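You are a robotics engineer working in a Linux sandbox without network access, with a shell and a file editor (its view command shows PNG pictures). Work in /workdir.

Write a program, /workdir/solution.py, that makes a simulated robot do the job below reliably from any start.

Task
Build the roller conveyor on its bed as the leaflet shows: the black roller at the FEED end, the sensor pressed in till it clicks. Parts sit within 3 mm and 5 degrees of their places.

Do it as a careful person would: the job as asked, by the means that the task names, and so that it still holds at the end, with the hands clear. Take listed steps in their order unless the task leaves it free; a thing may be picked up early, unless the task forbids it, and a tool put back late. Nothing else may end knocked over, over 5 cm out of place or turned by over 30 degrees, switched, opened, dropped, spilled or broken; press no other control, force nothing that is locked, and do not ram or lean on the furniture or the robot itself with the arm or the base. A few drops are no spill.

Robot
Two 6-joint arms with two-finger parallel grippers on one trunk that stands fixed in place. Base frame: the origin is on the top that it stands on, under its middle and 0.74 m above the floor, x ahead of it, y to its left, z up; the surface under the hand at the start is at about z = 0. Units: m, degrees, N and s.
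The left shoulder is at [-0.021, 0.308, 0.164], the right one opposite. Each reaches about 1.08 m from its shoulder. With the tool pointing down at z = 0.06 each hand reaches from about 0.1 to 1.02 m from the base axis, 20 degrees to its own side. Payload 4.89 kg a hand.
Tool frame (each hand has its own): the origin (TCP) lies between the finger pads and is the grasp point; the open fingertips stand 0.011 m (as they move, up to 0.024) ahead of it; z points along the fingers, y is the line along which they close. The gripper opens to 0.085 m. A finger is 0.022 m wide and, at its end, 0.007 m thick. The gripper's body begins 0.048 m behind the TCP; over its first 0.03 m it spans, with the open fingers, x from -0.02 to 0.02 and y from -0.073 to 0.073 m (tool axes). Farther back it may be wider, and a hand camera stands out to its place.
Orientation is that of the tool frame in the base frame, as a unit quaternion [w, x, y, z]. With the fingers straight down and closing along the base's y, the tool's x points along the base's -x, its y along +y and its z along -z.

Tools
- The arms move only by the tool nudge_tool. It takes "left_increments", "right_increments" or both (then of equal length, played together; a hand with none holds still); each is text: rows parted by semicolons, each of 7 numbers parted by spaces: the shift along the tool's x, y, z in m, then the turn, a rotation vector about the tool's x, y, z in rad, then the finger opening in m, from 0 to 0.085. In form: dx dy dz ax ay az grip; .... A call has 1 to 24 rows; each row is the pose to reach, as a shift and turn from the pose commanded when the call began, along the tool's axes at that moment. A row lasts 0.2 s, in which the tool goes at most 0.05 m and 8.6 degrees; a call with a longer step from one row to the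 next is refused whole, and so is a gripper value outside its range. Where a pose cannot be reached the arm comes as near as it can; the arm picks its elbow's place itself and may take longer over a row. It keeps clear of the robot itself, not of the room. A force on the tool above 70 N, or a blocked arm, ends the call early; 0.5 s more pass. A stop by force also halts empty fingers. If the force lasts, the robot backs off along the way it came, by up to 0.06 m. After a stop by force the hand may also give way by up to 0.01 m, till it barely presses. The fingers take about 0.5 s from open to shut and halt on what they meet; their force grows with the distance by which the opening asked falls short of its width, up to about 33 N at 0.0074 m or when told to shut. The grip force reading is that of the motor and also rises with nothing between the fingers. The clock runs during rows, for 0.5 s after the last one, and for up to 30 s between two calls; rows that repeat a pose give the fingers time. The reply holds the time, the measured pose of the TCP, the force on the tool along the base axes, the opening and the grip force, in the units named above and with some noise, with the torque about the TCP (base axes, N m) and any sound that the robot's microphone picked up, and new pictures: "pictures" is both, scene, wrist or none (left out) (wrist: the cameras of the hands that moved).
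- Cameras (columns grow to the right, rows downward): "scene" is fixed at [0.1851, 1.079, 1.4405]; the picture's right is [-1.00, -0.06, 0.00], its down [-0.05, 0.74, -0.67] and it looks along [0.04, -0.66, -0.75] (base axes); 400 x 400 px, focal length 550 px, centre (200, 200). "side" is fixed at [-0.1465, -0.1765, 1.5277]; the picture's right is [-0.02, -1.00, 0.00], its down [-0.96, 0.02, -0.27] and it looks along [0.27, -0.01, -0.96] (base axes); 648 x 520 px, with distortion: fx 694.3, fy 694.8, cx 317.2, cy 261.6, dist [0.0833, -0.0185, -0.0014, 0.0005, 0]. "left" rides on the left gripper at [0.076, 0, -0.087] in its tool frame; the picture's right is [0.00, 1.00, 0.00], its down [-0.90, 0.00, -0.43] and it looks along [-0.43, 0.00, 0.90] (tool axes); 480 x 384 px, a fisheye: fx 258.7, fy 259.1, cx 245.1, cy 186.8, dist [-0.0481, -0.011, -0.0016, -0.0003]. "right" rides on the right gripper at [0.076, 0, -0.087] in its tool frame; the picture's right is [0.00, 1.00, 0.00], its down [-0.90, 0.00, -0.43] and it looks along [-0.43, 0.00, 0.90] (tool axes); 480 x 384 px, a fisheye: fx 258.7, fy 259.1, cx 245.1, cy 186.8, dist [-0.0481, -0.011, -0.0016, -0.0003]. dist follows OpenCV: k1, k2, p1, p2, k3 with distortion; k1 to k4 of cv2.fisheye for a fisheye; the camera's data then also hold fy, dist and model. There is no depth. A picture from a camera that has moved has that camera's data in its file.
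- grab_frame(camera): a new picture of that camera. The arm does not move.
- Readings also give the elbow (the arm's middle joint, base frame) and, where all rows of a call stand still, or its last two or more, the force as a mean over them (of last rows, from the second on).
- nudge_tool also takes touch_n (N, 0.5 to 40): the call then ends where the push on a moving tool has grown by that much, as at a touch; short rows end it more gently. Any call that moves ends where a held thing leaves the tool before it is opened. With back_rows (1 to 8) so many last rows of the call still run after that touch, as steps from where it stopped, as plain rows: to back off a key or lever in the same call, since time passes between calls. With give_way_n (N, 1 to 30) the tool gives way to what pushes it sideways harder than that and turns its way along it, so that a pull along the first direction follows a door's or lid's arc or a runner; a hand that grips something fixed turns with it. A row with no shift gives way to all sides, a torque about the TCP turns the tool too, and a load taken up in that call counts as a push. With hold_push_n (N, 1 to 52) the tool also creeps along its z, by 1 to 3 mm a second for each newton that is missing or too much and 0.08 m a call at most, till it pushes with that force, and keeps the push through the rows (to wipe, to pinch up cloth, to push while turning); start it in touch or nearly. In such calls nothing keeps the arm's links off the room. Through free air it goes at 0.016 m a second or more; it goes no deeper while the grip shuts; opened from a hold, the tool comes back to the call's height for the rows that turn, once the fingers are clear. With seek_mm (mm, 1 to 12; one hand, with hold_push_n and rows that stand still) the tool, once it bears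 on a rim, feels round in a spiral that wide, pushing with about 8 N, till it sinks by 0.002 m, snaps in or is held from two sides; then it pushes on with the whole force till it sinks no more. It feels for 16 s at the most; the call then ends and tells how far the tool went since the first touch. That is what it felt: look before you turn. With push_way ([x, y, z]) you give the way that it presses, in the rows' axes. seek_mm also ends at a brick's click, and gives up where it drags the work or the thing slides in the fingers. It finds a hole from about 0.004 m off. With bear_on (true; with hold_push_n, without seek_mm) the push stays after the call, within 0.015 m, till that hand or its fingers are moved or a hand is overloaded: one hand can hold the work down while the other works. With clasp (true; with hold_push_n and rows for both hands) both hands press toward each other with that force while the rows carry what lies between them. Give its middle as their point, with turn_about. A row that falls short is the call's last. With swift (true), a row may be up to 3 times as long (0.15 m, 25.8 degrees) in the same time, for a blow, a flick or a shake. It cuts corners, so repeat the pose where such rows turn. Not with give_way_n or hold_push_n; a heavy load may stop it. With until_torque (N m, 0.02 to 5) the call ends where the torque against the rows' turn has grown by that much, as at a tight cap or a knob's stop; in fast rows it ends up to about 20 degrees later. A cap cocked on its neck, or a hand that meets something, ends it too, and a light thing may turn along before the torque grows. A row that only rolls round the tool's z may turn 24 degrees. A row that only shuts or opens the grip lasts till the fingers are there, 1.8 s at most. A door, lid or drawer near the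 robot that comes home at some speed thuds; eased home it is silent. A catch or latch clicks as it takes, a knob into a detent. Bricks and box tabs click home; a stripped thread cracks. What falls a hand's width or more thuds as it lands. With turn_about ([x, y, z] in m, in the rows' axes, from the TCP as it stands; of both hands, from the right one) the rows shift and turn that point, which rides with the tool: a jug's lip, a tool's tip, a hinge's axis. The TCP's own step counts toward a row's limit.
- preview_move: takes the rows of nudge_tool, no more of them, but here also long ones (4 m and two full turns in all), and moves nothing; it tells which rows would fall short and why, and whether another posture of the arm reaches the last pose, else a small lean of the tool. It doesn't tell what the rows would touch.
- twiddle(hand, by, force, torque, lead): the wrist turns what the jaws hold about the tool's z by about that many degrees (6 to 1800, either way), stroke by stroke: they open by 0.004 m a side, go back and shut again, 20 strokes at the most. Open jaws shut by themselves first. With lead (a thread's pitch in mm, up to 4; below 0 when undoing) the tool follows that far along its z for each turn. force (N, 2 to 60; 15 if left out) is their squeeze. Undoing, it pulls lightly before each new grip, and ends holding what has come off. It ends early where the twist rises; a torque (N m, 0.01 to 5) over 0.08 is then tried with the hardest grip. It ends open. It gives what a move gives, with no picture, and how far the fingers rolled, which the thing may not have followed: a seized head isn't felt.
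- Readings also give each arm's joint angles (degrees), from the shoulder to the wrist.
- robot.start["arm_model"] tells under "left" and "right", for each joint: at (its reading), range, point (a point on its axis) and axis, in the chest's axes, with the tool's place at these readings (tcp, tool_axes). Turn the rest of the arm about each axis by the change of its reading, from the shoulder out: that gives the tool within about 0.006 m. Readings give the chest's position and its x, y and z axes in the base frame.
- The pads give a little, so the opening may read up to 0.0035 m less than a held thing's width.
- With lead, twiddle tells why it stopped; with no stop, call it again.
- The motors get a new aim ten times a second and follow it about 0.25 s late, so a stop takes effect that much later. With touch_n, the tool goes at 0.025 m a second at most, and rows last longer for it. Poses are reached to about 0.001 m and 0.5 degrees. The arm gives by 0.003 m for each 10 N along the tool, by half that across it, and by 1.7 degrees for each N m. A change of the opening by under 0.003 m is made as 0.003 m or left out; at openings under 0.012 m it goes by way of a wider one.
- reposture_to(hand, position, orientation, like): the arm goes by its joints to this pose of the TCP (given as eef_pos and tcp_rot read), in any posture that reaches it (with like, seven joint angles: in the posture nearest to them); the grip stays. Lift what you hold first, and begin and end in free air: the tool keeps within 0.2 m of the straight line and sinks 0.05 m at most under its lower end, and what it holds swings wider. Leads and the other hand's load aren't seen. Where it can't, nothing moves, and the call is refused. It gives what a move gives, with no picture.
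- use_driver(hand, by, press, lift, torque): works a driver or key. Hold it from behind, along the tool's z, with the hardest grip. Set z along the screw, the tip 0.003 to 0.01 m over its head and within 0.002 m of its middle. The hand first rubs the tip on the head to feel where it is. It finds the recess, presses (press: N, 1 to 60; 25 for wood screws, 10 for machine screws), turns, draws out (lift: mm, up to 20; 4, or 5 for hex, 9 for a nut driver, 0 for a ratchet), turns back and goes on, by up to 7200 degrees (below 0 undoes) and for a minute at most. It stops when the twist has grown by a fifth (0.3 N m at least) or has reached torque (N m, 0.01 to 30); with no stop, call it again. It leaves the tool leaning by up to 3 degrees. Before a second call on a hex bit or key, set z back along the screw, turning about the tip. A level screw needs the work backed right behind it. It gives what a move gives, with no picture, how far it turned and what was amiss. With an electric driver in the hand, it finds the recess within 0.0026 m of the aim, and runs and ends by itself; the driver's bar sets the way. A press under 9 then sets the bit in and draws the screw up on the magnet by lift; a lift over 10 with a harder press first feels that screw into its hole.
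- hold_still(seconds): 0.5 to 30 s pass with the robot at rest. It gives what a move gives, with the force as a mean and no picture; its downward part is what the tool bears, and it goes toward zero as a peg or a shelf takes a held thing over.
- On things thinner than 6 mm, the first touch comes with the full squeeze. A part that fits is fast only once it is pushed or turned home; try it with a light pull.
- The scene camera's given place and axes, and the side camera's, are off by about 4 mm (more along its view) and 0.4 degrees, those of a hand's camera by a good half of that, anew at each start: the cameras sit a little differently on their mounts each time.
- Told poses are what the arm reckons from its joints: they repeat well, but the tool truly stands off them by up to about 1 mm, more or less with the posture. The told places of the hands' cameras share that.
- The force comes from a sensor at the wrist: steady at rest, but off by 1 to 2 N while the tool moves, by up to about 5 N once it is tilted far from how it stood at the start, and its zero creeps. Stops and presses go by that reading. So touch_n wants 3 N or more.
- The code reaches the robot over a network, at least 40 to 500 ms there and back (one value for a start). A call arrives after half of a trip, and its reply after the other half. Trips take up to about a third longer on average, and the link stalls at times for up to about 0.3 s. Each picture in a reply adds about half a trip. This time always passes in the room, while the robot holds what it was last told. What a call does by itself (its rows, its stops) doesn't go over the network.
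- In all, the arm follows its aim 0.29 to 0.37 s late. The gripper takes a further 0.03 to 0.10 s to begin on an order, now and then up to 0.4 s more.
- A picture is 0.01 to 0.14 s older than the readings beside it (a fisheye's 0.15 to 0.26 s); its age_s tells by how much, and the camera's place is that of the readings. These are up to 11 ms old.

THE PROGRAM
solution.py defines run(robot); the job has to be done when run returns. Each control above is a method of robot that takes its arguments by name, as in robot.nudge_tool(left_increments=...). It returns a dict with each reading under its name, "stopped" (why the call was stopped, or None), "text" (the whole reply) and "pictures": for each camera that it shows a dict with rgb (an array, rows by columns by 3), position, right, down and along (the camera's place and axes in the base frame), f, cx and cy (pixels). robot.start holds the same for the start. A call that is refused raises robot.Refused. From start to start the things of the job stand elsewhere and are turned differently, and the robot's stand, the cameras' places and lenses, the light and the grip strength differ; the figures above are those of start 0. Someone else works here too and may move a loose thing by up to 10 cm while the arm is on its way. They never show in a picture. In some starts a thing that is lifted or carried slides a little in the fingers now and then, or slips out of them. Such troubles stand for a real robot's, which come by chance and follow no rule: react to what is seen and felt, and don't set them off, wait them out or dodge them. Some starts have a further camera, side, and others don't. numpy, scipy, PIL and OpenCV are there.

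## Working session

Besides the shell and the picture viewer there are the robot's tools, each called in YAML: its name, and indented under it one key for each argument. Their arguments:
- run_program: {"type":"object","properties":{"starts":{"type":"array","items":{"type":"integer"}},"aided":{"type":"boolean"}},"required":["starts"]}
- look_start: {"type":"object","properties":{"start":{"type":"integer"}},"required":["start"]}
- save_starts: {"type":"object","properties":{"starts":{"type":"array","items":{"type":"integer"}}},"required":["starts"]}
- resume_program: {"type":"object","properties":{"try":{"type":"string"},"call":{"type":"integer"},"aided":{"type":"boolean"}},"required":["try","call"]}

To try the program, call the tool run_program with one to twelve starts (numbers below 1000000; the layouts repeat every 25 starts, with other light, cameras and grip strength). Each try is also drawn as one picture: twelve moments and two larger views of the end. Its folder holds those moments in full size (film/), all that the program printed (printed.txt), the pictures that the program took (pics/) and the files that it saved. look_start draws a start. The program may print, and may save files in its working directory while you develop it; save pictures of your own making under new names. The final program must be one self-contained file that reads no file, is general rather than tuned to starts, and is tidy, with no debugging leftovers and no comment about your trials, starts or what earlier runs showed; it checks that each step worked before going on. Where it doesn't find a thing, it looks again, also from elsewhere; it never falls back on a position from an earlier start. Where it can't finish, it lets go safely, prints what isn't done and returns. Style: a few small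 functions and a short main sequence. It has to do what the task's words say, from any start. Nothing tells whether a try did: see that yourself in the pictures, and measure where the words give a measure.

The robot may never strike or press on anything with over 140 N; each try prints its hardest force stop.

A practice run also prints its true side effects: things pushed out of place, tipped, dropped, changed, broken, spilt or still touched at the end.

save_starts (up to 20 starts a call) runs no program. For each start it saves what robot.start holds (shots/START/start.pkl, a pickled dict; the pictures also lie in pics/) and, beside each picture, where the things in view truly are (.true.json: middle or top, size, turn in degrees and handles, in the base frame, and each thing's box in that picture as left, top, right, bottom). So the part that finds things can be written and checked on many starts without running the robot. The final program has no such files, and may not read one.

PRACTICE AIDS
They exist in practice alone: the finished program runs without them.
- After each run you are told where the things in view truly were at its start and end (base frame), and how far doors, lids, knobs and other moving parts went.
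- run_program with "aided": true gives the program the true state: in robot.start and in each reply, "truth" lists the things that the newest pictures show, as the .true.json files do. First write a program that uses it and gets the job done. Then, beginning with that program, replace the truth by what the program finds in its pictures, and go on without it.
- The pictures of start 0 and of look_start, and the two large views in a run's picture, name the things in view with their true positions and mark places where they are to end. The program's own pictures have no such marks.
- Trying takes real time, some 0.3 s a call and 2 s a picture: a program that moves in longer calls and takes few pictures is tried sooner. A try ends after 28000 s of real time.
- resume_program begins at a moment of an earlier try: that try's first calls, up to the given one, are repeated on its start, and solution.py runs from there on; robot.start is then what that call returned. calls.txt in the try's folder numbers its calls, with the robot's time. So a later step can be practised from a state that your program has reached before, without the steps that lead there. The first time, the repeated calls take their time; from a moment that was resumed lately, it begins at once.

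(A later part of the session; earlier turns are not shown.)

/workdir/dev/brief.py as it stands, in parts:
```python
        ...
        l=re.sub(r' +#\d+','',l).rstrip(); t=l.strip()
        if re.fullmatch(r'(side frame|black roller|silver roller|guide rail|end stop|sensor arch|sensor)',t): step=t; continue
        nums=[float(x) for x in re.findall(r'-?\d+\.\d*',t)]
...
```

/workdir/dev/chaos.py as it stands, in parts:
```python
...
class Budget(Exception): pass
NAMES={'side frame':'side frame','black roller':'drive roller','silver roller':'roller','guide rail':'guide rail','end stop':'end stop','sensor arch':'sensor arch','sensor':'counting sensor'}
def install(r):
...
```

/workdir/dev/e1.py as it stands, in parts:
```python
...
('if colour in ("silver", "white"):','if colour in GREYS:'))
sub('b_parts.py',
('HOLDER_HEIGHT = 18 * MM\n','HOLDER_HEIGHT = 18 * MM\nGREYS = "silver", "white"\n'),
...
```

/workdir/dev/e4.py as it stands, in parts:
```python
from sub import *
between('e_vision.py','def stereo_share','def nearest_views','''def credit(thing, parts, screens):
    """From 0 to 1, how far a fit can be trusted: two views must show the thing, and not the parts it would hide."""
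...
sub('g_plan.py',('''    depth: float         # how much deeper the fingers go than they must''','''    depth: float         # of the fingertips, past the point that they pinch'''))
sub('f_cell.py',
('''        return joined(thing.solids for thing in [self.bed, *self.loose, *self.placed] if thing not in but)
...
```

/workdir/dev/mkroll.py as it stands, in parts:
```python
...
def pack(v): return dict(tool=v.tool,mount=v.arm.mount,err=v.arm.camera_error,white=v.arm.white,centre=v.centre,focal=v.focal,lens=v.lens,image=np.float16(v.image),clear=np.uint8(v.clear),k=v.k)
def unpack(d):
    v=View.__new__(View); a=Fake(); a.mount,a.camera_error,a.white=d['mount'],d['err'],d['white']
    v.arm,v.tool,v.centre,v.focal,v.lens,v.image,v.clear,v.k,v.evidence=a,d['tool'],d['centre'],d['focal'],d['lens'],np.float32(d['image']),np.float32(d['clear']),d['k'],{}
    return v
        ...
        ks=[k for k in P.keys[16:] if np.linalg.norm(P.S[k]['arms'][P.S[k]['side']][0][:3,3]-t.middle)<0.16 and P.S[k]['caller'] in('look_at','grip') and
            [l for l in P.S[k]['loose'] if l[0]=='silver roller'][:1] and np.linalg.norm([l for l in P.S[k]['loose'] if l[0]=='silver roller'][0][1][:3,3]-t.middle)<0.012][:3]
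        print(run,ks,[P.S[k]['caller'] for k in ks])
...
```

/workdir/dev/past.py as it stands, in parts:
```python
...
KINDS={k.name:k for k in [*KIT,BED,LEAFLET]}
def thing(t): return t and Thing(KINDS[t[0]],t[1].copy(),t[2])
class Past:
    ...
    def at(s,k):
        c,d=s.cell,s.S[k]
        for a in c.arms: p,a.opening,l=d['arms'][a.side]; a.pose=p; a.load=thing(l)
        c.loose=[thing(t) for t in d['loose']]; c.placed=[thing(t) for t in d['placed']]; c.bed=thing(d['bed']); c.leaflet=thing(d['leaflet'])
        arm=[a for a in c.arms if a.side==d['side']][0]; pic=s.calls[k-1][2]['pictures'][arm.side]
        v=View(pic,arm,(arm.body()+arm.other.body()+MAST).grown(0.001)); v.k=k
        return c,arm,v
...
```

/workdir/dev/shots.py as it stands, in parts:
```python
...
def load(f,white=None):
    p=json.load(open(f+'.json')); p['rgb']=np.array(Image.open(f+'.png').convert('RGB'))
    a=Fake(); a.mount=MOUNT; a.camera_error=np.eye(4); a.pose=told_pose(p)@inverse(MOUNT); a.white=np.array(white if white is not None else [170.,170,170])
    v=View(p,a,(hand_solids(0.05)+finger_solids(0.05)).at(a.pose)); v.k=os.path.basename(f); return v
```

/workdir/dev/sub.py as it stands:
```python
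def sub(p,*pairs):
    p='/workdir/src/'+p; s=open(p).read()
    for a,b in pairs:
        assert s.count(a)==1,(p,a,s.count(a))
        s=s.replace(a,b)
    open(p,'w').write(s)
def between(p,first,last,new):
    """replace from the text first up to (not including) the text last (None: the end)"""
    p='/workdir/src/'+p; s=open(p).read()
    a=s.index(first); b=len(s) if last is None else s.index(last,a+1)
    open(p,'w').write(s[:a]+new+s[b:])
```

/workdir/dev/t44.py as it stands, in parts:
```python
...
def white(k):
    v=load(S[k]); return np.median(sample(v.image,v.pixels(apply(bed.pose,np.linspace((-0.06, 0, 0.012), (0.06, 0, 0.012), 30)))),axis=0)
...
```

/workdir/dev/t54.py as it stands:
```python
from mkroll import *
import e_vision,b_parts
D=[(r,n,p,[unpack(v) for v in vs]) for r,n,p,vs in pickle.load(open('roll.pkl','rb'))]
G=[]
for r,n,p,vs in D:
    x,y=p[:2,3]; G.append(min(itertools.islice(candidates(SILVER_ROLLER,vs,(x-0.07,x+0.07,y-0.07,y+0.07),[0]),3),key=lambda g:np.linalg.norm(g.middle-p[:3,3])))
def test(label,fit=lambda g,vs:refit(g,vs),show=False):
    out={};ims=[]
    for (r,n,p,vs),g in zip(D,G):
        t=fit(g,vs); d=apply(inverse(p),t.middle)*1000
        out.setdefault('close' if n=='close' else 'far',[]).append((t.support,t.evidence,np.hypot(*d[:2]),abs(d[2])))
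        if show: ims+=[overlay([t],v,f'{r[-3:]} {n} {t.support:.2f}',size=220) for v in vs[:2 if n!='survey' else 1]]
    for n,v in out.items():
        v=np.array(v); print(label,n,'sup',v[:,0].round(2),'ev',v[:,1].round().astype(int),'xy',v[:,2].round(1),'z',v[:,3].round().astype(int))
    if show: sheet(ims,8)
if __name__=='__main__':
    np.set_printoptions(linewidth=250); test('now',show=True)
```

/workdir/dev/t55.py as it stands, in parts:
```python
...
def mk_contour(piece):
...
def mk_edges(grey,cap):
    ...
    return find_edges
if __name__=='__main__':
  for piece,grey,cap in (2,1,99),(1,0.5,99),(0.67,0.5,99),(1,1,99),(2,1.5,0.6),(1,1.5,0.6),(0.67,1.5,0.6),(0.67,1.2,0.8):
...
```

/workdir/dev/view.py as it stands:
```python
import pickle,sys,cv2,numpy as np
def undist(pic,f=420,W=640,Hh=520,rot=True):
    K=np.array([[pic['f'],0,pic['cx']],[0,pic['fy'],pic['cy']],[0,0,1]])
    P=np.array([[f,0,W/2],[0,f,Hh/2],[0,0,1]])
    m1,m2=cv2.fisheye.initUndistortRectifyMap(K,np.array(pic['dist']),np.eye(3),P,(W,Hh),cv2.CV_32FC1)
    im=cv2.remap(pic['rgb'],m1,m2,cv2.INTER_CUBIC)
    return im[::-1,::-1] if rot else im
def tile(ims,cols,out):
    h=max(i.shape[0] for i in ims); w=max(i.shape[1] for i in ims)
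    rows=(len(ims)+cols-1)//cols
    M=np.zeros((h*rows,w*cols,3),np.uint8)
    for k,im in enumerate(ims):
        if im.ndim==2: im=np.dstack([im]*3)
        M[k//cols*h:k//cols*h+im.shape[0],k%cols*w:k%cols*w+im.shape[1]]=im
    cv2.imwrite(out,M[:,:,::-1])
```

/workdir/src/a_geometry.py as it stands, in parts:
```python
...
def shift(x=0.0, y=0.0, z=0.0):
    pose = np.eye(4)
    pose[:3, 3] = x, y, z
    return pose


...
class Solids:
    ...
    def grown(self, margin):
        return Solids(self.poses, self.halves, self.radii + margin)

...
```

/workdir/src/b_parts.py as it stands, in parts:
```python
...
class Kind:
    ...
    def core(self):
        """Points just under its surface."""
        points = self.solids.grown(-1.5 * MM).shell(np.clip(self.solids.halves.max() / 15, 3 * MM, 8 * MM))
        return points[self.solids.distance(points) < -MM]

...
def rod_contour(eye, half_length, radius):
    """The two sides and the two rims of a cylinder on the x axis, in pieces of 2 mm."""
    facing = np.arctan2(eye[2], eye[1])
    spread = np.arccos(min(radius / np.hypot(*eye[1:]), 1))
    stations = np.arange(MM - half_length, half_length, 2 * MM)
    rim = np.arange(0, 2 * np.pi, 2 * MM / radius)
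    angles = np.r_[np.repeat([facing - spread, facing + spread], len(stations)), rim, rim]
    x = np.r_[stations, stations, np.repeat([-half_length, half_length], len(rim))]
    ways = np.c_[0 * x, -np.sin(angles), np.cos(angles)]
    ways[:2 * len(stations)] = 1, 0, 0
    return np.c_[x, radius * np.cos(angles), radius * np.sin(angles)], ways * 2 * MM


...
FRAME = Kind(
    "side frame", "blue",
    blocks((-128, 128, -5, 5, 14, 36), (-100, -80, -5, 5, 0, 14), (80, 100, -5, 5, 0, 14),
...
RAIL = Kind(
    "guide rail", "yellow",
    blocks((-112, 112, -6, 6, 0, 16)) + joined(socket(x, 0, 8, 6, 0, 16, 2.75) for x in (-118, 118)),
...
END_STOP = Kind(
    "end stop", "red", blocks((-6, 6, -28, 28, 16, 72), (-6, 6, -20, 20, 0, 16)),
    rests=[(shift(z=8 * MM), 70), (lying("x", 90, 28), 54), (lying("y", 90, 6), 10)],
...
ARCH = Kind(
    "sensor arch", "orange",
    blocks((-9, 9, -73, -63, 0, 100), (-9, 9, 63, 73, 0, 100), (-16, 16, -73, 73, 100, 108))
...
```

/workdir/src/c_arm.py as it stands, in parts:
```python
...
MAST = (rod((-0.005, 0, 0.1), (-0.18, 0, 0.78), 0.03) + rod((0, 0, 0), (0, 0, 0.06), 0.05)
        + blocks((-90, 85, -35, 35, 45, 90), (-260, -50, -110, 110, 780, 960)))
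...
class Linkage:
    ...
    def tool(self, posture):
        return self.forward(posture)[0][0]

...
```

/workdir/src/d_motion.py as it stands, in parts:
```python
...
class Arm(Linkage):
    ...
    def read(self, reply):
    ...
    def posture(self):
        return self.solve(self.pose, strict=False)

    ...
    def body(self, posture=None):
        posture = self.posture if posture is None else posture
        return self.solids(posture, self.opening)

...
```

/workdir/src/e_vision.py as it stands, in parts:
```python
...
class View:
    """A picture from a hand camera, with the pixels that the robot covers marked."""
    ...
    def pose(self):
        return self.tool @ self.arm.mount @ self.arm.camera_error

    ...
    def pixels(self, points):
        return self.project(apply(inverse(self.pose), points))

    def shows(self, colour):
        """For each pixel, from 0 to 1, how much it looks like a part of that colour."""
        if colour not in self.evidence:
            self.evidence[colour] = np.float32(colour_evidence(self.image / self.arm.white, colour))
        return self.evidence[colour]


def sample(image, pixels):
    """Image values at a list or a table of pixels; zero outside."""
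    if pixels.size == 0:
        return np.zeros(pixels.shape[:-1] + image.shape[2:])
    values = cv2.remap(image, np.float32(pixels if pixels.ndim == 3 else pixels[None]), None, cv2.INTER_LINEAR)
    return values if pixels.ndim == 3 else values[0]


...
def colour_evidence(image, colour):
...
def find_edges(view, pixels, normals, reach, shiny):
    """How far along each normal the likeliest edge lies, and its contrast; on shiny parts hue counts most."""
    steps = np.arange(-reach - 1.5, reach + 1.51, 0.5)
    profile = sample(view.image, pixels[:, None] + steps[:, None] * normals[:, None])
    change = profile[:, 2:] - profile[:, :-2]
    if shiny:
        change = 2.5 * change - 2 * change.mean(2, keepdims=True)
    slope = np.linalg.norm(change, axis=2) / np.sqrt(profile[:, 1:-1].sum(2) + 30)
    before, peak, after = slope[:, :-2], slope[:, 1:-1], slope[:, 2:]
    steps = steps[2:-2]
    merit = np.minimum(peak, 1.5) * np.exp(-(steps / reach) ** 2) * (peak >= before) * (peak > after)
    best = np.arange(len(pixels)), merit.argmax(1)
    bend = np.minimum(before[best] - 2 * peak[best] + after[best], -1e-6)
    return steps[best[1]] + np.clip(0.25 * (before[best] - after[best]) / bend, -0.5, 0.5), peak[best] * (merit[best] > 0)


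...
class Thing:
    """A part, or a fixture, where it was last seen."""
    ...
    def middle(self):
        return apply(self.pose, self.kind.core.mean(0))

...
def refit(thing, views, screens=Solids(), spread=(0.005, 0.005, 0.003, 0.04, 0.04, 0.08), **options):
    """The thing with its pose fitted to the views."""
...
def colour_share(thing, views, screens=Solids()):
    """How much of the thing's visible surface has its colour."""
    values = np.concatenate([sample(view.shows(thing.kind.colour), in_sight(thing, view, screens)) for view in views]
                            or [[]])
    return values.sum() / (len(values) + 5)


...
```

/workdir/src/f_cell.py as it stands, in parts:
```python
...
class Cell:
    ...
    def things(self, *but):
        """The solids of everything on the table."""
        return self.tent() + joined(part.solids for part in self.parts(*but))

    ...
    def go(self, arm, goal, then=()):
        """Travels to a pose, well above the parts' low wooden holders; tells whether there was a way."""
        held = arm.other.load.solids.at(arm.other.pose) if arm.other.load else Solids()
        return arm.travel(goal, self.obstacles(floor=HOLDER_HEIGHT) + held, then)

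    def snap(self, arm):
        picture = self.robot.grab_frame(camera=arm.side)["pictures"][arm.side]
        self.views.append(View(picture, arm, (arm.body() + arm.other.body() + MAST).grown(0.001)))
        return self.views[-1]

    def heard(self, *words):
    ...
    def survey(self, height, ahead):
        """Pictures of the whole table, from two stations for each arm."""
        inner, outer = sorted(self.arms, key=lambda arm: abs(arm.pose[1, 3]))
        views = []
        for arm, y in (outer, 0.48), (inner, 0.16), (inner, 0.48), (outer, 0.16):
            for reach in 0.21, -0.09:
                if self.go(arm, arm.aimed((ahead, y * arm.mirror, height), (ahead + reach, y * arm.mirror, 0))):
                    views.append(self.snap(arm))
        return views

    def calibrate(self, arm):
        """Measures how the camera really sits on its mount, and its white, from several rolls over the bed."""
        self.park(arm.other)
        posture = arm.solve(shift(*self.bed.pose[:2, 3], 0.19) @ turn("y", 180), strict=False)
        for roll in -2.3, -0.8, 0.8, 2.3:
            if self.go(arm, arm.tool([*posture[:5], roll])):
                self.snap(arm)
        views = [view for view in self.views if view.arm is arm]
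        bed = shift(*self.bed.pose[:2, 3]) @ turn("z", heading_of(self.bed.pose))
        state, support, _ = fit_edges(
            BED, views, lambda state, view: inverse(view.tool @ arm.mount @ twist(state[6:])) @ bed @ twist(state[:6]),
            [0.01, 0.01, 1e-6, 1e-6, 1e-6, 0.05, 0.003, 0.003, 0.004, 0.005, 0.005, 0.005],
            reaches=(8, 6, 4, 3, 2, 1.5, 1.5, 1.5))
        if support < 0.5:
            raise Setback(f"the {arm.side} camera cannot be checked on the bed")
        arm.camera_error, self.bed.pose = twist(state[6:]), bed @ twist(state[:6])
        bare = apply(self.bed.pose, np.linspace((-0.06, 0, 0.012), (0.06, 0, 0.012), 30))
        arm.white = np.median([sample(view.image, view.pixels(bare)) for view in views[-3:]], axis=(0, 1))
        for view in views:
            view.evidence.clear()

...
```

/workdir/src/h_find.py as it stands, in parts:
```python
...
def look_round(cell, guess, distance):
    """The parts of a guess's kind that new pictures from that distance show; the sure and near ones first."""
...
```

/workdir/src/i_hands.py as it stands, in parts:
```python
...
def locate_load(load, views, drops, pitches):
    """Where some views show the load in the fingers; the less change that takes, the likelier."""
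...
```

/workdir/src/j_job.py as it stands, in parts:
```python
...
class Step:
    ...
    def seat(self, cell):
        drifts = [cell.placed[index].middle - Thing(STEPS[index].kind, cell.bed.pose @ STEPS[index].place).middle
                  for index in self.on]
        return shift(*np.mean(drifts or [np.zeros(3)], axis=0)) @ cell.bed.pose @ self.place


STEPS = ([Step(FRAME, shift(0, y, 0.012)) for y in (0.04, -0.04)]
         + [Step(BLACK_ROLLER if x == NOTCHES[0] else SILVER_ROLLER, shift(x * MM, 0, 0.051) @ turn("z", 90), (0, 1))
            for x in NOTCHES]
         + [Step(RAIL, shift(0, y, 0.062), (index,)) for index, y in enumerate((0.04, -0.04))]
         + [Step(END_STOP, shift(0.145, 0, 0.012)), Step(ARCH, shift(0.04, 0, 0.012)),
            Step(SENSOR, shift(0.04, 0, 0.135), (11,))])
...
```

```bash
cd /workdir/dev && cat > looks.py <<'EOF'
"""looks.py TAG [kinds] : replays the recorded look_round calls with the present code -> looks_TAG.pkl ; looks.py cmp A B"""
from past import *
import re,io,contextlib,ast,multiprocessing as mp,h_find
NAMES={'side frame':'side frame','black roller':'drive roller','silver roller':'roller','guide rail':'guide rail','end stop':'end stop','sensor arch':'sensor arch','sensor':'counting sensor'}
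RUNS='025_start7 025_start9 025_start10 025_start16 028_start204 028_start205 028_start211 028_start212 028_start219 028_start220'.split()
def entries(run):
    ks=[];fallen=set()
    for l in open(f'/workdir/runs/{run}/log.txt'):
        ks+=[int(k) for k in re.findall(r'#(\d+)',l)]
        m=re.search(r'Setback: the (.*) (slipped|is not in its seat)|did not get hold of the (.*)\.',l)
        if m: fallen.add(m[1] or m[3])
        m=re.search(r'look (.*?) \[(.*?)\] (\S+) (\d) (\[.*\])',l)
        if m and int(m[4]): yield m[1],np.array(m[2].split(),float),float(m[3]),ks[-int(m[4]):],set(fallen)
def work(arg):
    run,kinds=arg; P=Past(run); out={}; seen={}
    for name,spot,dist,ks,fallen in entries(run):
        key=name,tuple(spot.round(2)),dist>0.19; seen[key]=seen.get(key,0)+1
        if kinds and name not in kinds or seen[key]>2 or ks[0]>900: continue
        views=[P.at(k)[2] for k in ks]; c=P.cell; kind=KINDS[name]; c.fallen={KINDS[n] for n in fallen}; c.look_at=lambda *a,**k:views
        guess=next((t for t in c.loose if t.kind is kind and np.linalg.norm(t.middle-spot)<0.002),None) or Thing(kind,shift(*spot-kind.core.mean(0)))
        with contextlib.redirect_stdout(io.StringIO()): found=h_find.look_round(c,guess,dist)
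        T=[np.array(t['centre']) for k in ks for t in P.calls[k-1][2].get('truth',[]) if t['name']==NAMES[name]] if 'truth' in P.start else None
        out[run,ks[-1],name]=[(t.middle.round(3).tolist(),round(float(t.support),2),None if T is None else min([np.linalg.norm(t.middle[:2]-x[:2]) for x in T]+[1])<0.012+kind.length/10) for t in found]
    return out
if __name__=='__main__':
    if sys.argv[1]=='cmp':
        A,B=(pickle.load(open(f'looks_{t}.pkl','rb')) for t in sys.argv[2:4]); keys=[k for k in A if k in B]
        for tag,R in ('A',A),('B',B):
            for name in sorted({k[2] for k in keys}):
                f=[x for k in keys if k[2]==name for x in R[k]]
                print(tag,name,'looks',sum(k[2]==name for k in keys),{lab:(sum(x[2] is val and x[1]>0.55 for x in f),sum(x[2] is val and x[1]<=0.55 for x in f)) for lab,val in (('true',True),('false',False),('?',None))})
        n=0
        for k in keys:
            a,b=([(x[0],x[1],x[2]) for x in R[k]] for R in (A,B))
            na=[x for x in a if all(np.linalg.norm(np.subtract(x[0],y[0]))>0.008 for y in b)]; nb=[x for x in b if all(np.linalg.norm(np.subtract(x[0],y[0]))>0.008 for y in a)]
            lost=[x for x in na if x[2] is not False and x is a[0]]; new=[x for x in nb if x[2] is not True and (x[1]>0.55 or x is b[0])]
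            if (lost or new) and (n:=n+1)<=int((sys.argv[4:]or[25])[0]): print(k[0][-3:],k[1],k[2][:6],'lost',[x[:2] for x in lost],'new',[(*x[:2],'?' if x[2] is None else 'F') for x in new])
        print(n,'differ')
    else:
        res={}
        with mp.Pool(2,maxtasksperchild=1) as pool:
            for r in pool.imap_unordered(work,[(r,sys.argv[2:]) for r in RUNS]): res.update(r)
        pickle.dump(res,open(f'looks_{sys.argv[1]}.pkl','wb')); print(len(res))
EOF
sed -i 's/<0.012+kind.length\/10) for t/<0.012+kind.length\/10) for t/; s/min(\[np.linalg.norm(t.middle\[:2\]-x\[:2\]) for x in T\]+\[1\])<0.012+kind.length\/10/bool(min([np.linalg.norm(t.middle[:2]-x[:2]) for x in T]+[1])<0.012+kind.length\/10)/' looks.py; export OMP_NUM_THREADS=1; time python looks.py old
```

```text
250
real	3m52.048s
user	7m23.684s
sys	0m1.210s
```

```bash
cd /workdir/dev && cat > t56.py <<'EOF'
from past import *
for run in '028_start204 028_start205 028_start211 028_start212 028_start218 028_start219 028_start220 025_start9 025_start16'.split():
    P=Past(run); R={}
    for k in P.keys[::3]:
        c,a,v=P.at(k); val=(v.image/v.arm.white).max(2); R.setdefault(a.side,[]).append(np.median(val[v.clear>0]))
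    print(run,{s:np.percentile(r,(0,10,50,90,100)).round(2).tolist() for s,r in R.items()},[a.white.round() for a in P.cell.arms])
EOF
python t56.py
```

```text
028_start204 {'right': [0.55, 0.59, 0.65, 0.73, 0.78], 'left': [0.57, 0.65, 0.72, 0.8, 0.84]} [array([174., 174., 174.], dtype=float32), array([191., 193., 196.], dtype=float32)]
028_start205 {'left': [0.64, 0.66, 0.79, 0.9, 0.95], 'right': [0.62, 0.62, 0.71, 0.8, 0.83]} [array([145., 149., 149.], dtype=float32), array([174., 177., 179.], dtype=float32)]
028_start211 {'left': [0.68, 0.71, 0.81, 0.88, 0.9], 'right': [0.63, 0.67, 0.74, 0.8, 0.82]} [array([166., 171., 171.], dtype=float32), array([176., 180., 179.], dtype=float32)]
028_start212 {'left': [0.56, 0.57, 0.69, 0.78, 0.84], 'right': [0.6, 0.66, 0.72, 0.78, 0.88]} [array([198., 213., 217.], dtype=float32), array([198., 219., 226.], dtype=float32)]
028_start218 {'left': [0.65, 0.68, 0.75, 0.83, 0.85], 'right': [0.67, 0.69, 0.77, 0.84, 0.84]} [array([152., 155., 162.], dtype=float32), array([143., 150., 151.], dtype=float32)]
028_start219 {'left': [0.66, 0.74, 0.8, 0.9, 0.93], 'right': [0.66, 0.74, 0.85, 0.92, 0.94]} [array([136., 137., 132.], dtype=float32), array([157., 158., 155.], dtype=float32)]
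028_start220 {'left': [0.45, 0.61, 0.71, 0.77, 0.82], 'right': [0.51, 0.54, 0.72, 0.87, 0.94]} [array([224., 235., 233.], dtype=float32), array([186., 192., 195.], dtype=float32)]
025_start9 {'right': [0.68, 0.7, 0.77, 0.89, 1.01], 'left': [0.74, 0.79, 0.88, 1.01, 1.17]} [array([123., 126., 120.], dtype=float32), array([154., 159., 152.], dtype=float32)]
025_start16 {'left': [0.68, 0.73, 0.85, 0.98, 1.06], 'right': [0.56, 0.6, 0.74, 0.84, 0.88]} [array([123., 133., 139.], dtype=float32), array([143., 146., 146.], dtype=float32)]
```

```bash
cd /workdir && cp -r src /tmp/src_028 && cat > /tmp/e.py <<'EOF'
import sys; sys.path.insert(0,'/workdir/dev')
from sub import *
sub('e_vision.py',('''            self.evidence[colour] = np.float32(colour_evidence(self.image / self.arm.white, colour))
''','''            image = self.image / self.arm.white
            dimness = max(0.78 / np.median(image[self.clear > 0]), 1) if self.clear.any() else 1
            self.evidence[colour] = np.float32(colour_evidence(image * dimness, colour))
'''),
('''    """How far along each normal the likeliest edge lies, and its contrast; on shiny parts hue counts most."""
''','''    """How far along each normal the likeliest edge lies, and its contrast.

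    On a shiny part hue counts most, and a faint step in brightness nearly as much as the edge of a highlight.
    """
'''),
('''    change = profile[:, 2:] - profile[:, :-2]
    if shiny:
        change = 2.5 * change - 2 * change.mean(2, keepdims=True)
    slope = np.linalg.norm(change, axis=2) / np.sqrt(profile[:, 1:-1].sum(2) + 30)
''','''    change = (profile[:, 2:] - profile[:, :-2]) / np.sqrt(profile[:, 1:-1].sum(2, keepdims=True) + 30)
    if shiny:
        grey = change.mean(2, keepdims=True)
        change = 2.5 * (change - grey) + 0.35 * np.tanh(grey / 0.23)
    slope = np.linalg.norm(change, axis=2)
'''))
sub('b_parts.py',('''    """The two sides and the two rims of a cylinder on the x axis, in pieces of 2 mm."""
''','''    """The two sides and the two rims of a cylinder on the x axis, in pieces of 2 mm that overlap on a thin one."""
'''),('''    stations = np.arange(MM - half_length, half_length, 2 * MM)
    rim = np.arange(0, 2 * np.pi, 2 * MM / radius)
''','''    spacing = min(2 * MM, radius / 3.5)
    stations = np.arange(spacing / 2 - half_length, half_length, spacing)
    rim = np.arange(0, 2 * np.pi, spacing / radius)
'''))
sub('f_cell.py',('''        self.views.append(View(picture, arm, (arm.body() + arm.other.body() + MAST).grown(0.001)))
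        return self.views[-1]
''','''        return View(picture, arm, (arm.body() + arm.other.body() + MAST).grown(0.001))
'''),
('''        """Pictures of the whole table, from two stations for each arm."""
        inner, outer = sorted(self.arms, key=lambda arm: abs(arm.pose[1, 3]))
        views = []
''','''        """Takes pictures of the whole table, from two stations for each arm."""
        inner, outer = sorted(self.arms, key=lambda arm: abs(arm.pose[1, 3]))
'''),('''                    views.append(self.snap(arm))
        return views

    def calibrate''','''                    self.views.append(self.snap(arm))

    def calibrate'''),('''            if self.go(arm, arm.tool([*posture[:5], roll])):
                self.snap(arm)
''','''            if self.go(arm, arm.tool([*posture[:5], roll])):
                self.views.append(self.snap(arm))
'''))
EOF
python /tmp/e.py && cd dev && export OMP_NUM_THREADS=1 && python t54.py && python looks.py new && python looks.py cmp old new 40
```

```text
now far sup [0.7  0.68 0.58 0.74 0.58 0.68 0.63 0.73 0.73 0.75 0.78] ev [178 177  54 181  60  78 136 154 148 163 110] xy [0.7 0.6 1.5 0.6 2.  2.2 0.8 1.7 1.7 0.6 1.3] z [3 0 3 2 2 4 1 0 2 1 3]
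now close sup [0.72 0.75 0.74 0.71 0.62 0.74 0.7  0.74 0.7 ] ev [226 235 206 214 163 157 217 225 167] xy [0.9 0.2 0.3 0.8 0.2 0.9 0.7 0.5 0.7] z [1 1 0 1 1 1 1 0 1]
250
A black roller looks 18 {'true': (11, 0), 'false': (0, 0), '?': (7, 0)}
A end stop looks 14 {'true': (8, 0), 'false': (0, 0), '?': (6, 0)}
A guide rail looks 31 {'true': (8, 1), 'false': (0, 0), '?': (26, 0)}
A sensor looks 34 {'true': (4, 0), 'false': (0, 1), '?': (8, 0)}
A sensor arch looks 12 {'true': (6, 0), 'false': (0, 0), '?': (6, 0)}
A side frame looks 30 {'true': (18, 0), 'false': (1, 0), '?': (11, 1)}
A silver roller looks 111 {'true': (43, 10), 'false': (0, 3), '?': (31, 10)}
B black roller looks 18 {'true': (11, 0), 'false': (0, 0), '?': (7, 0)}
B end stop looks 14 {'true': (8, 0), 'false': (0, 0), '?': (6, 0)}
B guide rail looks 31 {'true': (8, 1), 'false': (0, 0), '?': (26, 0)}
B sensor looks 34 {'true': (4, 0), 'false': (0, 0), '?': (11, 1)}
B sensor arch looks 12 {'true': (6, 0), 'false': (0, 0), '?': (6, 0)}
B side frame looks 30 {'true': (18, 0), 'false': (1, 0), '?': (11, 1)}
B silver roller looks 111 {'true': (48, 11), 'false': (1, 11), '?': (40, 4)}
rt7 406 silver lost [([0.565, 0.4, 0.013], 0.38)] new []
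rt9 308 silver lost [([0.254, 0.072, 0.011], 0.48)] new []
rt9 419 silver lost [] new [([0.32, 0.225, 0.029], 0.35, 'F')]
204 367 silver lost [] new [([0.173, 0.564, 0.013], 0.64, '?')]
212 400 sensor lost [] new [([0.488, 0.295, 0.014], 0.99, '?')]
212 412 sensor lost [] new [([0.488, 0.295, 0.013], 0.77, '?')]
212 452 sensor lost [] new [([0.539, 0.329, 0.015], 0.92, '?')]
212 458 sensor lost [] new [([0.541, 0.33, 0.01], 0.53, '?')]
219 324 silver lost [] new [([0.459, -0.072, 0.026], 0.43, '?')]
t16 424 silver lost [] new [([0.496, -0.022, 0.015], 0.43, 'F')]
t16 432 silver lost [] new [([0.514, 0.234, 0.034], 0.48, 'F')]
t16 471 silver lost [] new [([0.498, 0.04, 0.032], 0.56, 'F')]
12 differ
```

```bash
cd /workdir/dev && python - <<'EOF'
import pickle
A,B=(pickle.load(open(f'looks_{t}.pkl','rb')) for t in ('old','new'))
for k in B:
    if k[2]=='silver roller' and (any(x[1]<0.58 or x[2] is False for x in B[k]+A[k])): print(k[0][-3:],k[1],[(x[0],x[1],str(x[2])[0]) for x in A[k]],'->',[(x[0],x[1],str(x[2])[0]) for x in B[k]])
EOF
```

```text
rt7 285 [([0.286, 0.431, 0.018], 0.83, 'T'), ([0.347, 0.37, 0.029], 0.38, 'F')] -> [([0.285, 0.431, 0.018], 0.87, 'T')]
rt7 310 [([0.316, 0.035, 0.07], 0.83, 'T')] -> [([0.316, 0.035, 0.07], 0.74, 'T'), ([0.31, 0.073, 0.022], 0.47, 'T')]
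rt7 355 [([0.321, 0.034, 0.075], 0.79, 'T')] -> [([0.321, 0.034, 0.075], 0.74, 'T'), ([0.38, 0.244, 0.039], 0.46, 'F')]
rt7 406 [([0.565, 0.4, 0.013], 0.38, 'T')] -> []
rt7 424 [([0.566, 0.399, 0.015], 0.54, 'T')] -> [([0.565, 0.399, 0.014], 0.61, 'T')]
rt7 430 [([0.566, 0.399, 0.013], 0.76, 'T')] -> [([0.566, 0.4, 0.014], 0.72, 'T'), ([0.364, 0.241, 0.015], 0.52, 'F')]
t10 245 [([0.416, 0.228, 0.013], 0.71, 'T')] -> [([0.417, 0.227, 0.012], 0.78, 'T'), ([0.359, 0.303, 0.038], 0.42, 'T')]
t10 251 [([0.416, 0.228, 0.013], 0.63, 'T')] -> [([0.416, 0.227, 0.014], 0.78, 'T'), ([0.365, 0.29, 0.023], 0.47, 'T')]
t10 303 [([0.333, 0.337, 0.016], 0.71, 'T')] -> [([0.334, 0.337, 0.015], 0.75, 'T'), ([0.511, 0.282, 0.025], 0.41, 'F')]
rt9 260 [([0.279, 0.074, 0.013], 0.85, 'T')] -> [([0.279, 0.074, 0.013], 0.79, 'T'), ([0.306, 0.22, 0.039], 0.37, 'F')]
rt9 308 [([0.254, 0.072, 0.011], 0.48, 'T')] -> [([0.253, 0.07, 0.02], 0.71, 'T'), ([0.258, -0.08, 0.057], 0.39, 'F')]
rt9 314 [([0.253, 0.072, 0.01], 0.64, 'T')] -> [([0.253, 0.072, 0.011], 0.74, 'T'), ([0.034, 0.201, 0.015], 0.46, 'T')]
rt9 351 [([0.25, 0.274, 0.019], 0.8, 'T'), ([0.037, 0.204, 0.015], 0.42, 'T')] -> [([0.25, 0.274, 0.019], 0.84, 'T'), ([0.037, 0.204, 0.015], 0.48, 'T')]
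rt9 419 [] -> [([0.32, 0.225, 0.029], 0.35, 'F')]
rt9 425 [([0.314, 0.306, 0.003], 0.42, 'F')] -> []
rt9 453 [] -> [([0.032, 0.203, 0.01], 0.45, 'T')]
204 350 [([0.262, 0.59, 0.013], 0.5, 'N')] -> [([0.262, 0.59, 0.013], 0.73, 'N')]
204 361 [([0.174, 0.564, 0.015], 0.41, 'N')] -> [([0.173, 0.564, 0.014], 0.73, 'N')]
205 203 [([0.197, 0.293, 0.018], 0.79, 'N'), ([0.451, 0.294, 0.019], 0.53, 'N')] -> [([0.196, 0.293, 0.018], 0.84, 'N'), ([0.451, 0.294, 0.019], 0.53, 'N')]
205 260 [([0.366, 0.49, 0.012], 0.5, 'N')] -> [([0.367, 0.489, 0.013], 0.73, 'N')]
212 234 [([0.208, 0.438, 0.016], 0.5, 'N')] -> [([0.208, 0.438, 0.016], 0.46, 'N')]
219 188 [([0.229, 0.431, 0.018], 0.89, 'N'), ([0.182, 0.61, 0.015], 0.48, 'N')] -> [([0.229, 0.431, 0.018], 0.82, 'N'), ([0.182, 0.611, 0.013], 0.75, 'N')]
219 247 [([0.228, 0.472, 0.019], 0.85, 'N'), ([0.183, 0.61, 0.013], 0.36, 'N')] -> [([0.228, 0.472, 0.019], 0.83, 'N'), ([0.182, 0.611, 0.013], 0.56, 'N')]
219 324 [] -> [([0.459, -0.072, 0.026], 0.43, 'N'), ([0.464, 0.087, 0.03], 0.36, 'N')]
219 332 [([0.182, 0.61, 0.013], 0.49, 'N')] -> [([0.182, 0.61, 0.013], 0.76, 'N')]
t16 224 [([0.228, 0.429, 0.018], 0.84, 'T'), ([0.17, 0.244, 0.012], 0.53, 'T')] -> [([0.228, 0.429, 0.018], 0.86, 'T'), ([0.17, 0.243, 0.012], 0.49, 'T')]
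t16 275 [([0.241, 0.468, 0.018], 0.84, 'T')] -> [([0.24, 0.468, 0.018], 0.79, 'T'), ([0.255, 0.543, 0.046], 0.42, 'T')]
t16 326 [([0.206, 0.354, 0.018], 0.86, 'T'), ([0.17, 0.245, 0.012], 0.45, 'T')] -> [([0.206, 0.354, 0.019], 0.81, 'T'), ([0.169, 0.243, 0.012], 0.48, 'T')]
t16 346 [([0.37, 0.251, 0.011], 0.74, 'T')] -> [([0.37, 0.252, 0.011], 0.82, 'T'), ([0.224, 0.504, 0.029], 0.47, 'F')]
t16 363 [([0.347, 0.368, 0.013], 0.72, 'T'), ([0.167, 0.245, 0.011], 0.49, 'T')] -> [([0.347, 0.368, 0.013], 0.74, 'T'), ([0.169, 0.245, 0.013], 0.52, 'T')]
t16 424 [] -> [([0.496, -0.022, 0.015], 0.43, 'F')]
t16 432 [([0.17, 0.244, 0.015], 0.36, 'T')] -> [([0.514, 0.234, 0.034], 0.48, 'F'), ([0.17, 0.244, 0.014], 0.46, 'T')]
t16 438 [([0.495, 0.019, 0.034], 0.55, 'F'), ([0.167, 0.25, 0.007], 0.52, 'T')] -> [([0.168, 0.247, 0.011], 0.78, 'T'), ([0.492, 0.014, 0.033], 0.54, 'F')]
t16 471 [] -> [([0.498, 0.04, 0.032], 0.56, 'F'), ([0.505, 0.212, 0.028], 0.39, 'F')]
t16 503 [([0.034, 0.07, 0.015], 0.54, 'T')] -> [([0.038, 0.07, 0.013], 0.72, 'T')]
220 169 [([0.266, 0.424, 0.017], 0.92, 'N'), ([0.33, 0.578, 0.011], 0.53, 'N')] -> [([0.265, 0.424, 0.018], 0.86, 'N'), ([0.33, 0.578, 0.011], 0.71, 'N')]
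220 262 [([0.33, 0.578, 0.013], 0.53, 'N')] -> [([0.33, 0.578, 0.013], 0.69, 'N')]
```

```bash
cd /workdir/dev && cat > t57.py <<'EOF'
import sys
if sys.argv[1]=='old': sys.path.insert(0,'/tmp/src_028'); import j_job
from past import *
import io,contextlib
np.set_printoptions(linewidth=250)
C=[];E=[];H=[];S=[];N=[]
for run in '028_start204 028_start205 028_start211 028_start219 028_start220 025_start9'.split():
    P=Past(run)
    for i,k in enumerate(P.keys[:-1]):
        d=P.S[k]; n=len(d['placed'])
        if not 3<=n<8: continue
        with contextlib.redirect_stdout(io.StringIO()):
            if d['caller']=='grip':
                c,a,v=P.at(k); part=c.loose[0]; sc=c.things(part)
                C.append((refit(part,[v],sc,FIXED,reaches=(2,)).support,colour_share(part,[v],sc)))
                for dy in (-0.045,0.045) if part.middle[2]<0.014 else ():
                    g=Thing(part.kind,shift(*np.cross(part.pose[:3,0],UP)*dy)@part.pose); E.append((refit(g,[v],sc,FIXED,reaches=(2,)).support,colour_share(g,[v],sc)))
            if d['caller']=='measure_load':
                c,a,v=P.at(k); r=locate_load(a.load,[v],range(-3,43,3),(0,-3,3)); H.append((r.support,np.linalg.norm(r.middle-a.load.middle)*1000))
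            if d['caller'] in('check_seated','<lambda>') and len(P.S[P.keys[i+1]]['placed'])>n:
                c,a,v=P.at(k); part=thing(P.S[P.keys[i+1]]['placed'][n]); S.append(refit(part,[v],c.things(),(0.0015,0.0015,0.001,0.01,0.01,0.01)).support)
                if n<7: N.append(refit(Thing(part.kind,STEPS[n+1].seat(c)),[v],c.things()+part.solids,(0.0015,0.0015,0.001,0.01,0.01,0.01)).support)
q=lambda x:np.percentile(x,(0,10,50,90,100),axis=0).round(2).T.tolist()
print(sys.argv[1],'\nconfirm',q(C),'\nempty',q(E),'\nhand',q(H),'\n slides',sorted(np.round([h[1] for h in H],1))[-8:],'\nseated',q(S),'\nempty seat',q(N))
EOF
export OMP_NUM_THREADS=1; python t57.py old > /tmp/o.txt & python t57.py new > /tmp/n.txt; wait; cat /tmp/o.txt /tmp/n.txt
```

```text
old 
confirm [[0.0, 0.29, 0.52, 0.74, 0.81], [0.3, 0.36, 0.51, 0.6, 0.67]] 
empty [[0.0, 0.0, 0.0, 0.0, 0.06], [0.07, 0.38, 0.45, 0.58, 0.62]] 
hand [[0.05, 0.43, 0.66, 0.79, 0.85], [0.04, 0.14, 0.63, 1.67, 38.28]] 
 slides [np.float64(1.6), np.float64(1.7), np.float64(2.3), np.float64(2.7), np.float64(3.2), np.float64(3.3), np.float64(3.4), np.float64(38.3)] 
seated [0.68, 0.77, 0.82, 0.85, 0.9] 
empty seat [0.12, 0.17, 0.22, 0.26, 0.29]
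new 
confirm [[0.0, 0.4, 0.61, 0.78, 0.84], [0.36, 0.41, 0.53, 0.6, 0.67]] 
empty [[0.0, 0.0, 0.0, 0.09, 0.16], [0.07, 0.41, 0.48, 0.58, 0.62]] 
hand [[0.1, 0.59, 0.74, 0.85, 0.92], [0.14, 0.21, 0.84, 2.14, 38.65]] 
 slides [np.float64(2.0), np.float64(2.3), np.float64(2.7), np.float64(2.9), np.float64(3.0), np.float64(3.1), np.float64(12.1), np.float64(38.7)] 
seated [0.58, 0.62, 0.67, 0.73, 0.82] 
empty seat [0.32, 0.34, 0.37, 0.43, 0.5]
```

```bash
cd /workdir/dev && cat > t58.py <<'EOF'
import sys
from t55 import *
import io,contextlib,time
data=[]
for run in '028_start204 028_start205 028_start211 028_start219 028_start220 025_start9'.split():
    P=Past(run)
    for i,k in enumerate(P.keys[:-1]):
        d=P.S[k]; n=len(d['placed'])
        if 3<=n<8 and d['caller'] in('check_seated','<lambda>') and len(P.S[P.keys[i+1]]['placed'])>n:
            c,a,v=P.at(k); data.append((unpack(pack(v)),thing(P.S[P.keys[i+1]]['placed'][n]),c.things(),Thing(SILVER_ROLLER,STEPS[n+1].seat(c)) if n<7 else None))
q=lambda x:np.percentile(x,(0,10,50,90,100),axis=0).round(2).T.tolist()
sp=(0.0015,0.0015,0.001,0.01,0.01,0.01)
for piece,grey,cap in (2,0.5,99),(2,1.5,0.6),(1.2,1.5,0.6),(2,1.1,0.6),(2,1.5,0.8),(2,2,0.5),(1.2,1.2,0.6):
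    b_parts.rod_contour=mk_contour(piece); e_vision.find_edges=mk_edges(grey,cap)
    print(piece,grey,cap,'seated',q([refit(p,[v],sc,sp).support for v,p,sc,e in data]),'empty',q([refit(e,[v],sc+p.solids,sp).support for v,p,sc,e in data if e]))
    fits=[(n,refit(g,vs),p) for (r,n,p,vs),g in zip(D,G)]
    print('     far',q([(t.support,np.linalg.norm(t.middle[:2]-p[:2,3])*1000) for n,t,p in fits if n!='close']),'close',q([t.support for n,t,p in fits if n=='close']))
EOF
OMP_NUM_THREADS=1 python t58.py
```

```text
2 0.5 99 seated [0.66, 0.76, 0.82, 0.85, 0.9] empty [0.11, 0.16, 0.21, 0.26, 0.27]
     far [[0.36, 0.39, 0.45, 0.55, 0.55], [1.0, 1.04, 2.76, 8.23, 8.62]] close [0.43, 0.45, 0.53, 0.59, 0.59]
2 1.5 0.6 seated [0.59, 0.63, 0.69, 0.78, 0.85] empty [0.15, 0.21, 0.28, 0.35, 0.41]
     far [[0.51, 0.53, 0.69, 0.73, 0.76], [0.48, 0.64, 1.71, 3.18, 3.75]] close [0.62, 0.65, 0.71, 0.74, 0.8]
1.2 1.5 0.6 seated [0.61, 0.62, 0.68, 0.77, 0.83] empty [0.22, 0.25, 0.31, 0.37, 0.43]
     far [[0.5, 0.57, 0.69, 0.73, 0.77], [0.48, 0.65, 1.63, 3.38, 3.65]] close [0.61, 0.66, 0.71, 0.74, 0.77]
2 1.1 0.6 seated [0.63, 0.65, 0.7, 0.78, 0.88] empty [0.13, 0.18, 0.24, 0.31, 0.35]
     far [[0.49, 0.54, 0.64, 0.71, 0.72], [0.09, 0.6, 2.57, 6.45, 6.87]] close [0.59, 0.62, 0.68, 0.71, 0.72]
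2 1.5 0.8 seated [0.62, 0.65, 0.72, 0.8, 0.86] empty [0.15, 0.21, 0.27, 0.36, 0.43]
     far [[0.45, 0.54, 0.65, 0.71, 0.77], [0.22, 0.54, 2.07, 4.33, 6.77]] close [0.63, 0.63, 0.69, 0.75, 0.84]
2 2 0.5 seated [0.6, 0.63, 0.69, 0.77, 0.85] empty [0.18, 0.23, 0.28, 0.38, 0.49]
     far [[0.57, 0.62, 0.72, 0.78, 0.79], [0.63, 0.81, 1.22, 2.91, 2.97]] close [0.66, 0.68, 0.72, 0.77, 0.81]
1.2 1.2 0.6 seated [0.58, 0.64, 0.67, 0.78, 0.85] empty [0.16, 0.24, 0.28, 0.35, 0.39]
     far [[0.53, 0.53, 0.64, 0.7, 0.72], [0.3, 0.58, 1.72, 3.38, 3.92]] close [0.59, 0.64, 0.69, 0.71, 0.74]
```

```bash
cd /workdir/dev && python - <<'EOF'
s=open('t58.py').read()
a=s.index('for piece,grey,cap in')
s=s[:a]+'''def mk2(grey,cap,base):
    def find_edges(view, pixels, normals, reach, shiny):
        steps = np.arange(-reach - 1.5, reach + 1.51, 0.5)
        profile = sample(view.image, pixels[:, None] + steps[:, None] * normals[:, None])
        change = (profile[:, 2:] - profile[:, :-2]) / np.sqrt(profile[:, 1:-1].sum(2, keepdims=True) + 30)
        slope = contrast = np.linalg.norm(change, axis=2)
        if shiny:
            g=change.mean(2,keepdims=True); hue=2.5*np.linalg.norm(change-g,axis=2); g=np.abs(g[...,0])*1.732
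            slope=np.hypot(hue,base*g); contrast=np.hypot(hue,cap*np.tanh(grey*g/cap))
        before, peak, after = slope[:, :-2], slope[:, 1:-1], slope[:, 2:]
        steps = steps[2:-2]; contrast=contrast[:,1:-1]
        merit = np.minimum(contrast, 1.5) * np.exp(-(steps / reach) ** 2) * (peak >= before) * (peak > after)
        best = np.arange(len(pixels)), merit.argmax(1)
        bend = np.minimum(before[best] - 2 * peak[best] + after[best], -1e-6)
        return steps[best[1]] + np.clip(0.25 * (before[best] - after[best]) / bend, -0.5, 0.5), contrast[best] * (merit[best] > 0)
    return find_edges
for piece,grey,cap,base in (2,1.5,0.6,0.5),(2,1.5,0.6,1),(2,1.5,0.8,1),(1.2,1.5,0.6,1),(2,2,0.6,1),(2,1.5,0.6,2.5),(2,1.2,0.6,1):
    b_parts.rod_contour=mk_contour(piece); e_vision.find_edges=mk2(grey,cap,base)
'''+s[s.index("    print(piece,grey,cap,'seated'"):].replace("cap,'seated'","cap,base,'seated'")
open('t58.py','w').write(s)
EOF
OMP_NUM_THREADS=1 python t58.py
```

```text
2 1.5 0.6 0.5 seated [0.67, 0.79, 0.84, 0.87, 0.9] empty [0.15, 0.21, 0.28, 0.36, 0.41]
     far [[0.44, 0.55, 0.62, 0.72, 0.77], [0.36, 0.63, 2.0, 4.06, 4.13]] close [0.62, 0.64, 0.68, 0.75, 0.79]
2 1.5 0.6 1 seated [0.77, 0.82, 0.87, 0.92, 0.92] empty [0.15, 0.22, 0.27, 0.36, 0.46]
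     far [[0.45, 0.53, 0.62, 0.71, 0.77], [0.37, 0.76, 2.0, 4.04, 4.12]] close [0.62, 0.63, 0.69, 0.75, 0.8]
2 1.5 0.8 1 seated [0.78, 0.82, 0.87, 0.91, 0.94] empty [0.14, 0.23, 0.28, 0.35, 0.45]
     far [[0.44, 0.56, 0.61, 0.73, 0.77], [0.4, 0.97, 2.31, 4.09, 4.48]] close [0.63, 0.64, 0.69, 0.77, 0.82]
1.2 1.5 0.6 1 seated [0.75, 0.79, 0.84, 0.88, 0.92] empty [0.2, 0.27, 0.33, 0.41, 0.47]
     far [[0.52, 0.56, 0.63, 0.74, 0.75], [0.34, 0.91, 2.04, 3.41, 3.85]] close [0.63, 0.64, 0.7, 0.76, 0.77]
2 2 0.6 1 seated [0.76, 0.82, 0.87, 0.91, 0.93] empty [0.17, 0.26, 0.31, 0.38, 0.45]
     far [[0.44, 0.58, 0.66, 0.74, 0.76], [0.32, 0.72, 1.93, 4.08, 4.11]] close [0.64, 0.64, 0.73, 0.78, 0.83]
2 1.5 0.6 2.5 seated [0.71, 0.82, 0.86, 0.9, 0.93] empty [0.17, 0.21, 0.27, 0.36, 0.4]
     far [[0.45, 0.54, 0.62, 0.71, 0.76], [0.41, 0.93, 2.04, 4.05, 4.15]] close [0.62, 0.63, 0.68, 0.75, 0.83]
2 1.2 0.6 1 seated [0.77, 0.82, 0.86, 0.91, 0.92] empty [0.11, 0.21, 0.26, 0.33, 0.38]
     far [[0.44, 0.51, 0.59, 0.68, 0.75], [0.33, 0.75, 2.04, 4.21, 4.23]] close [0.61, 0.61, 0.65, 0.73, 0.75]
```

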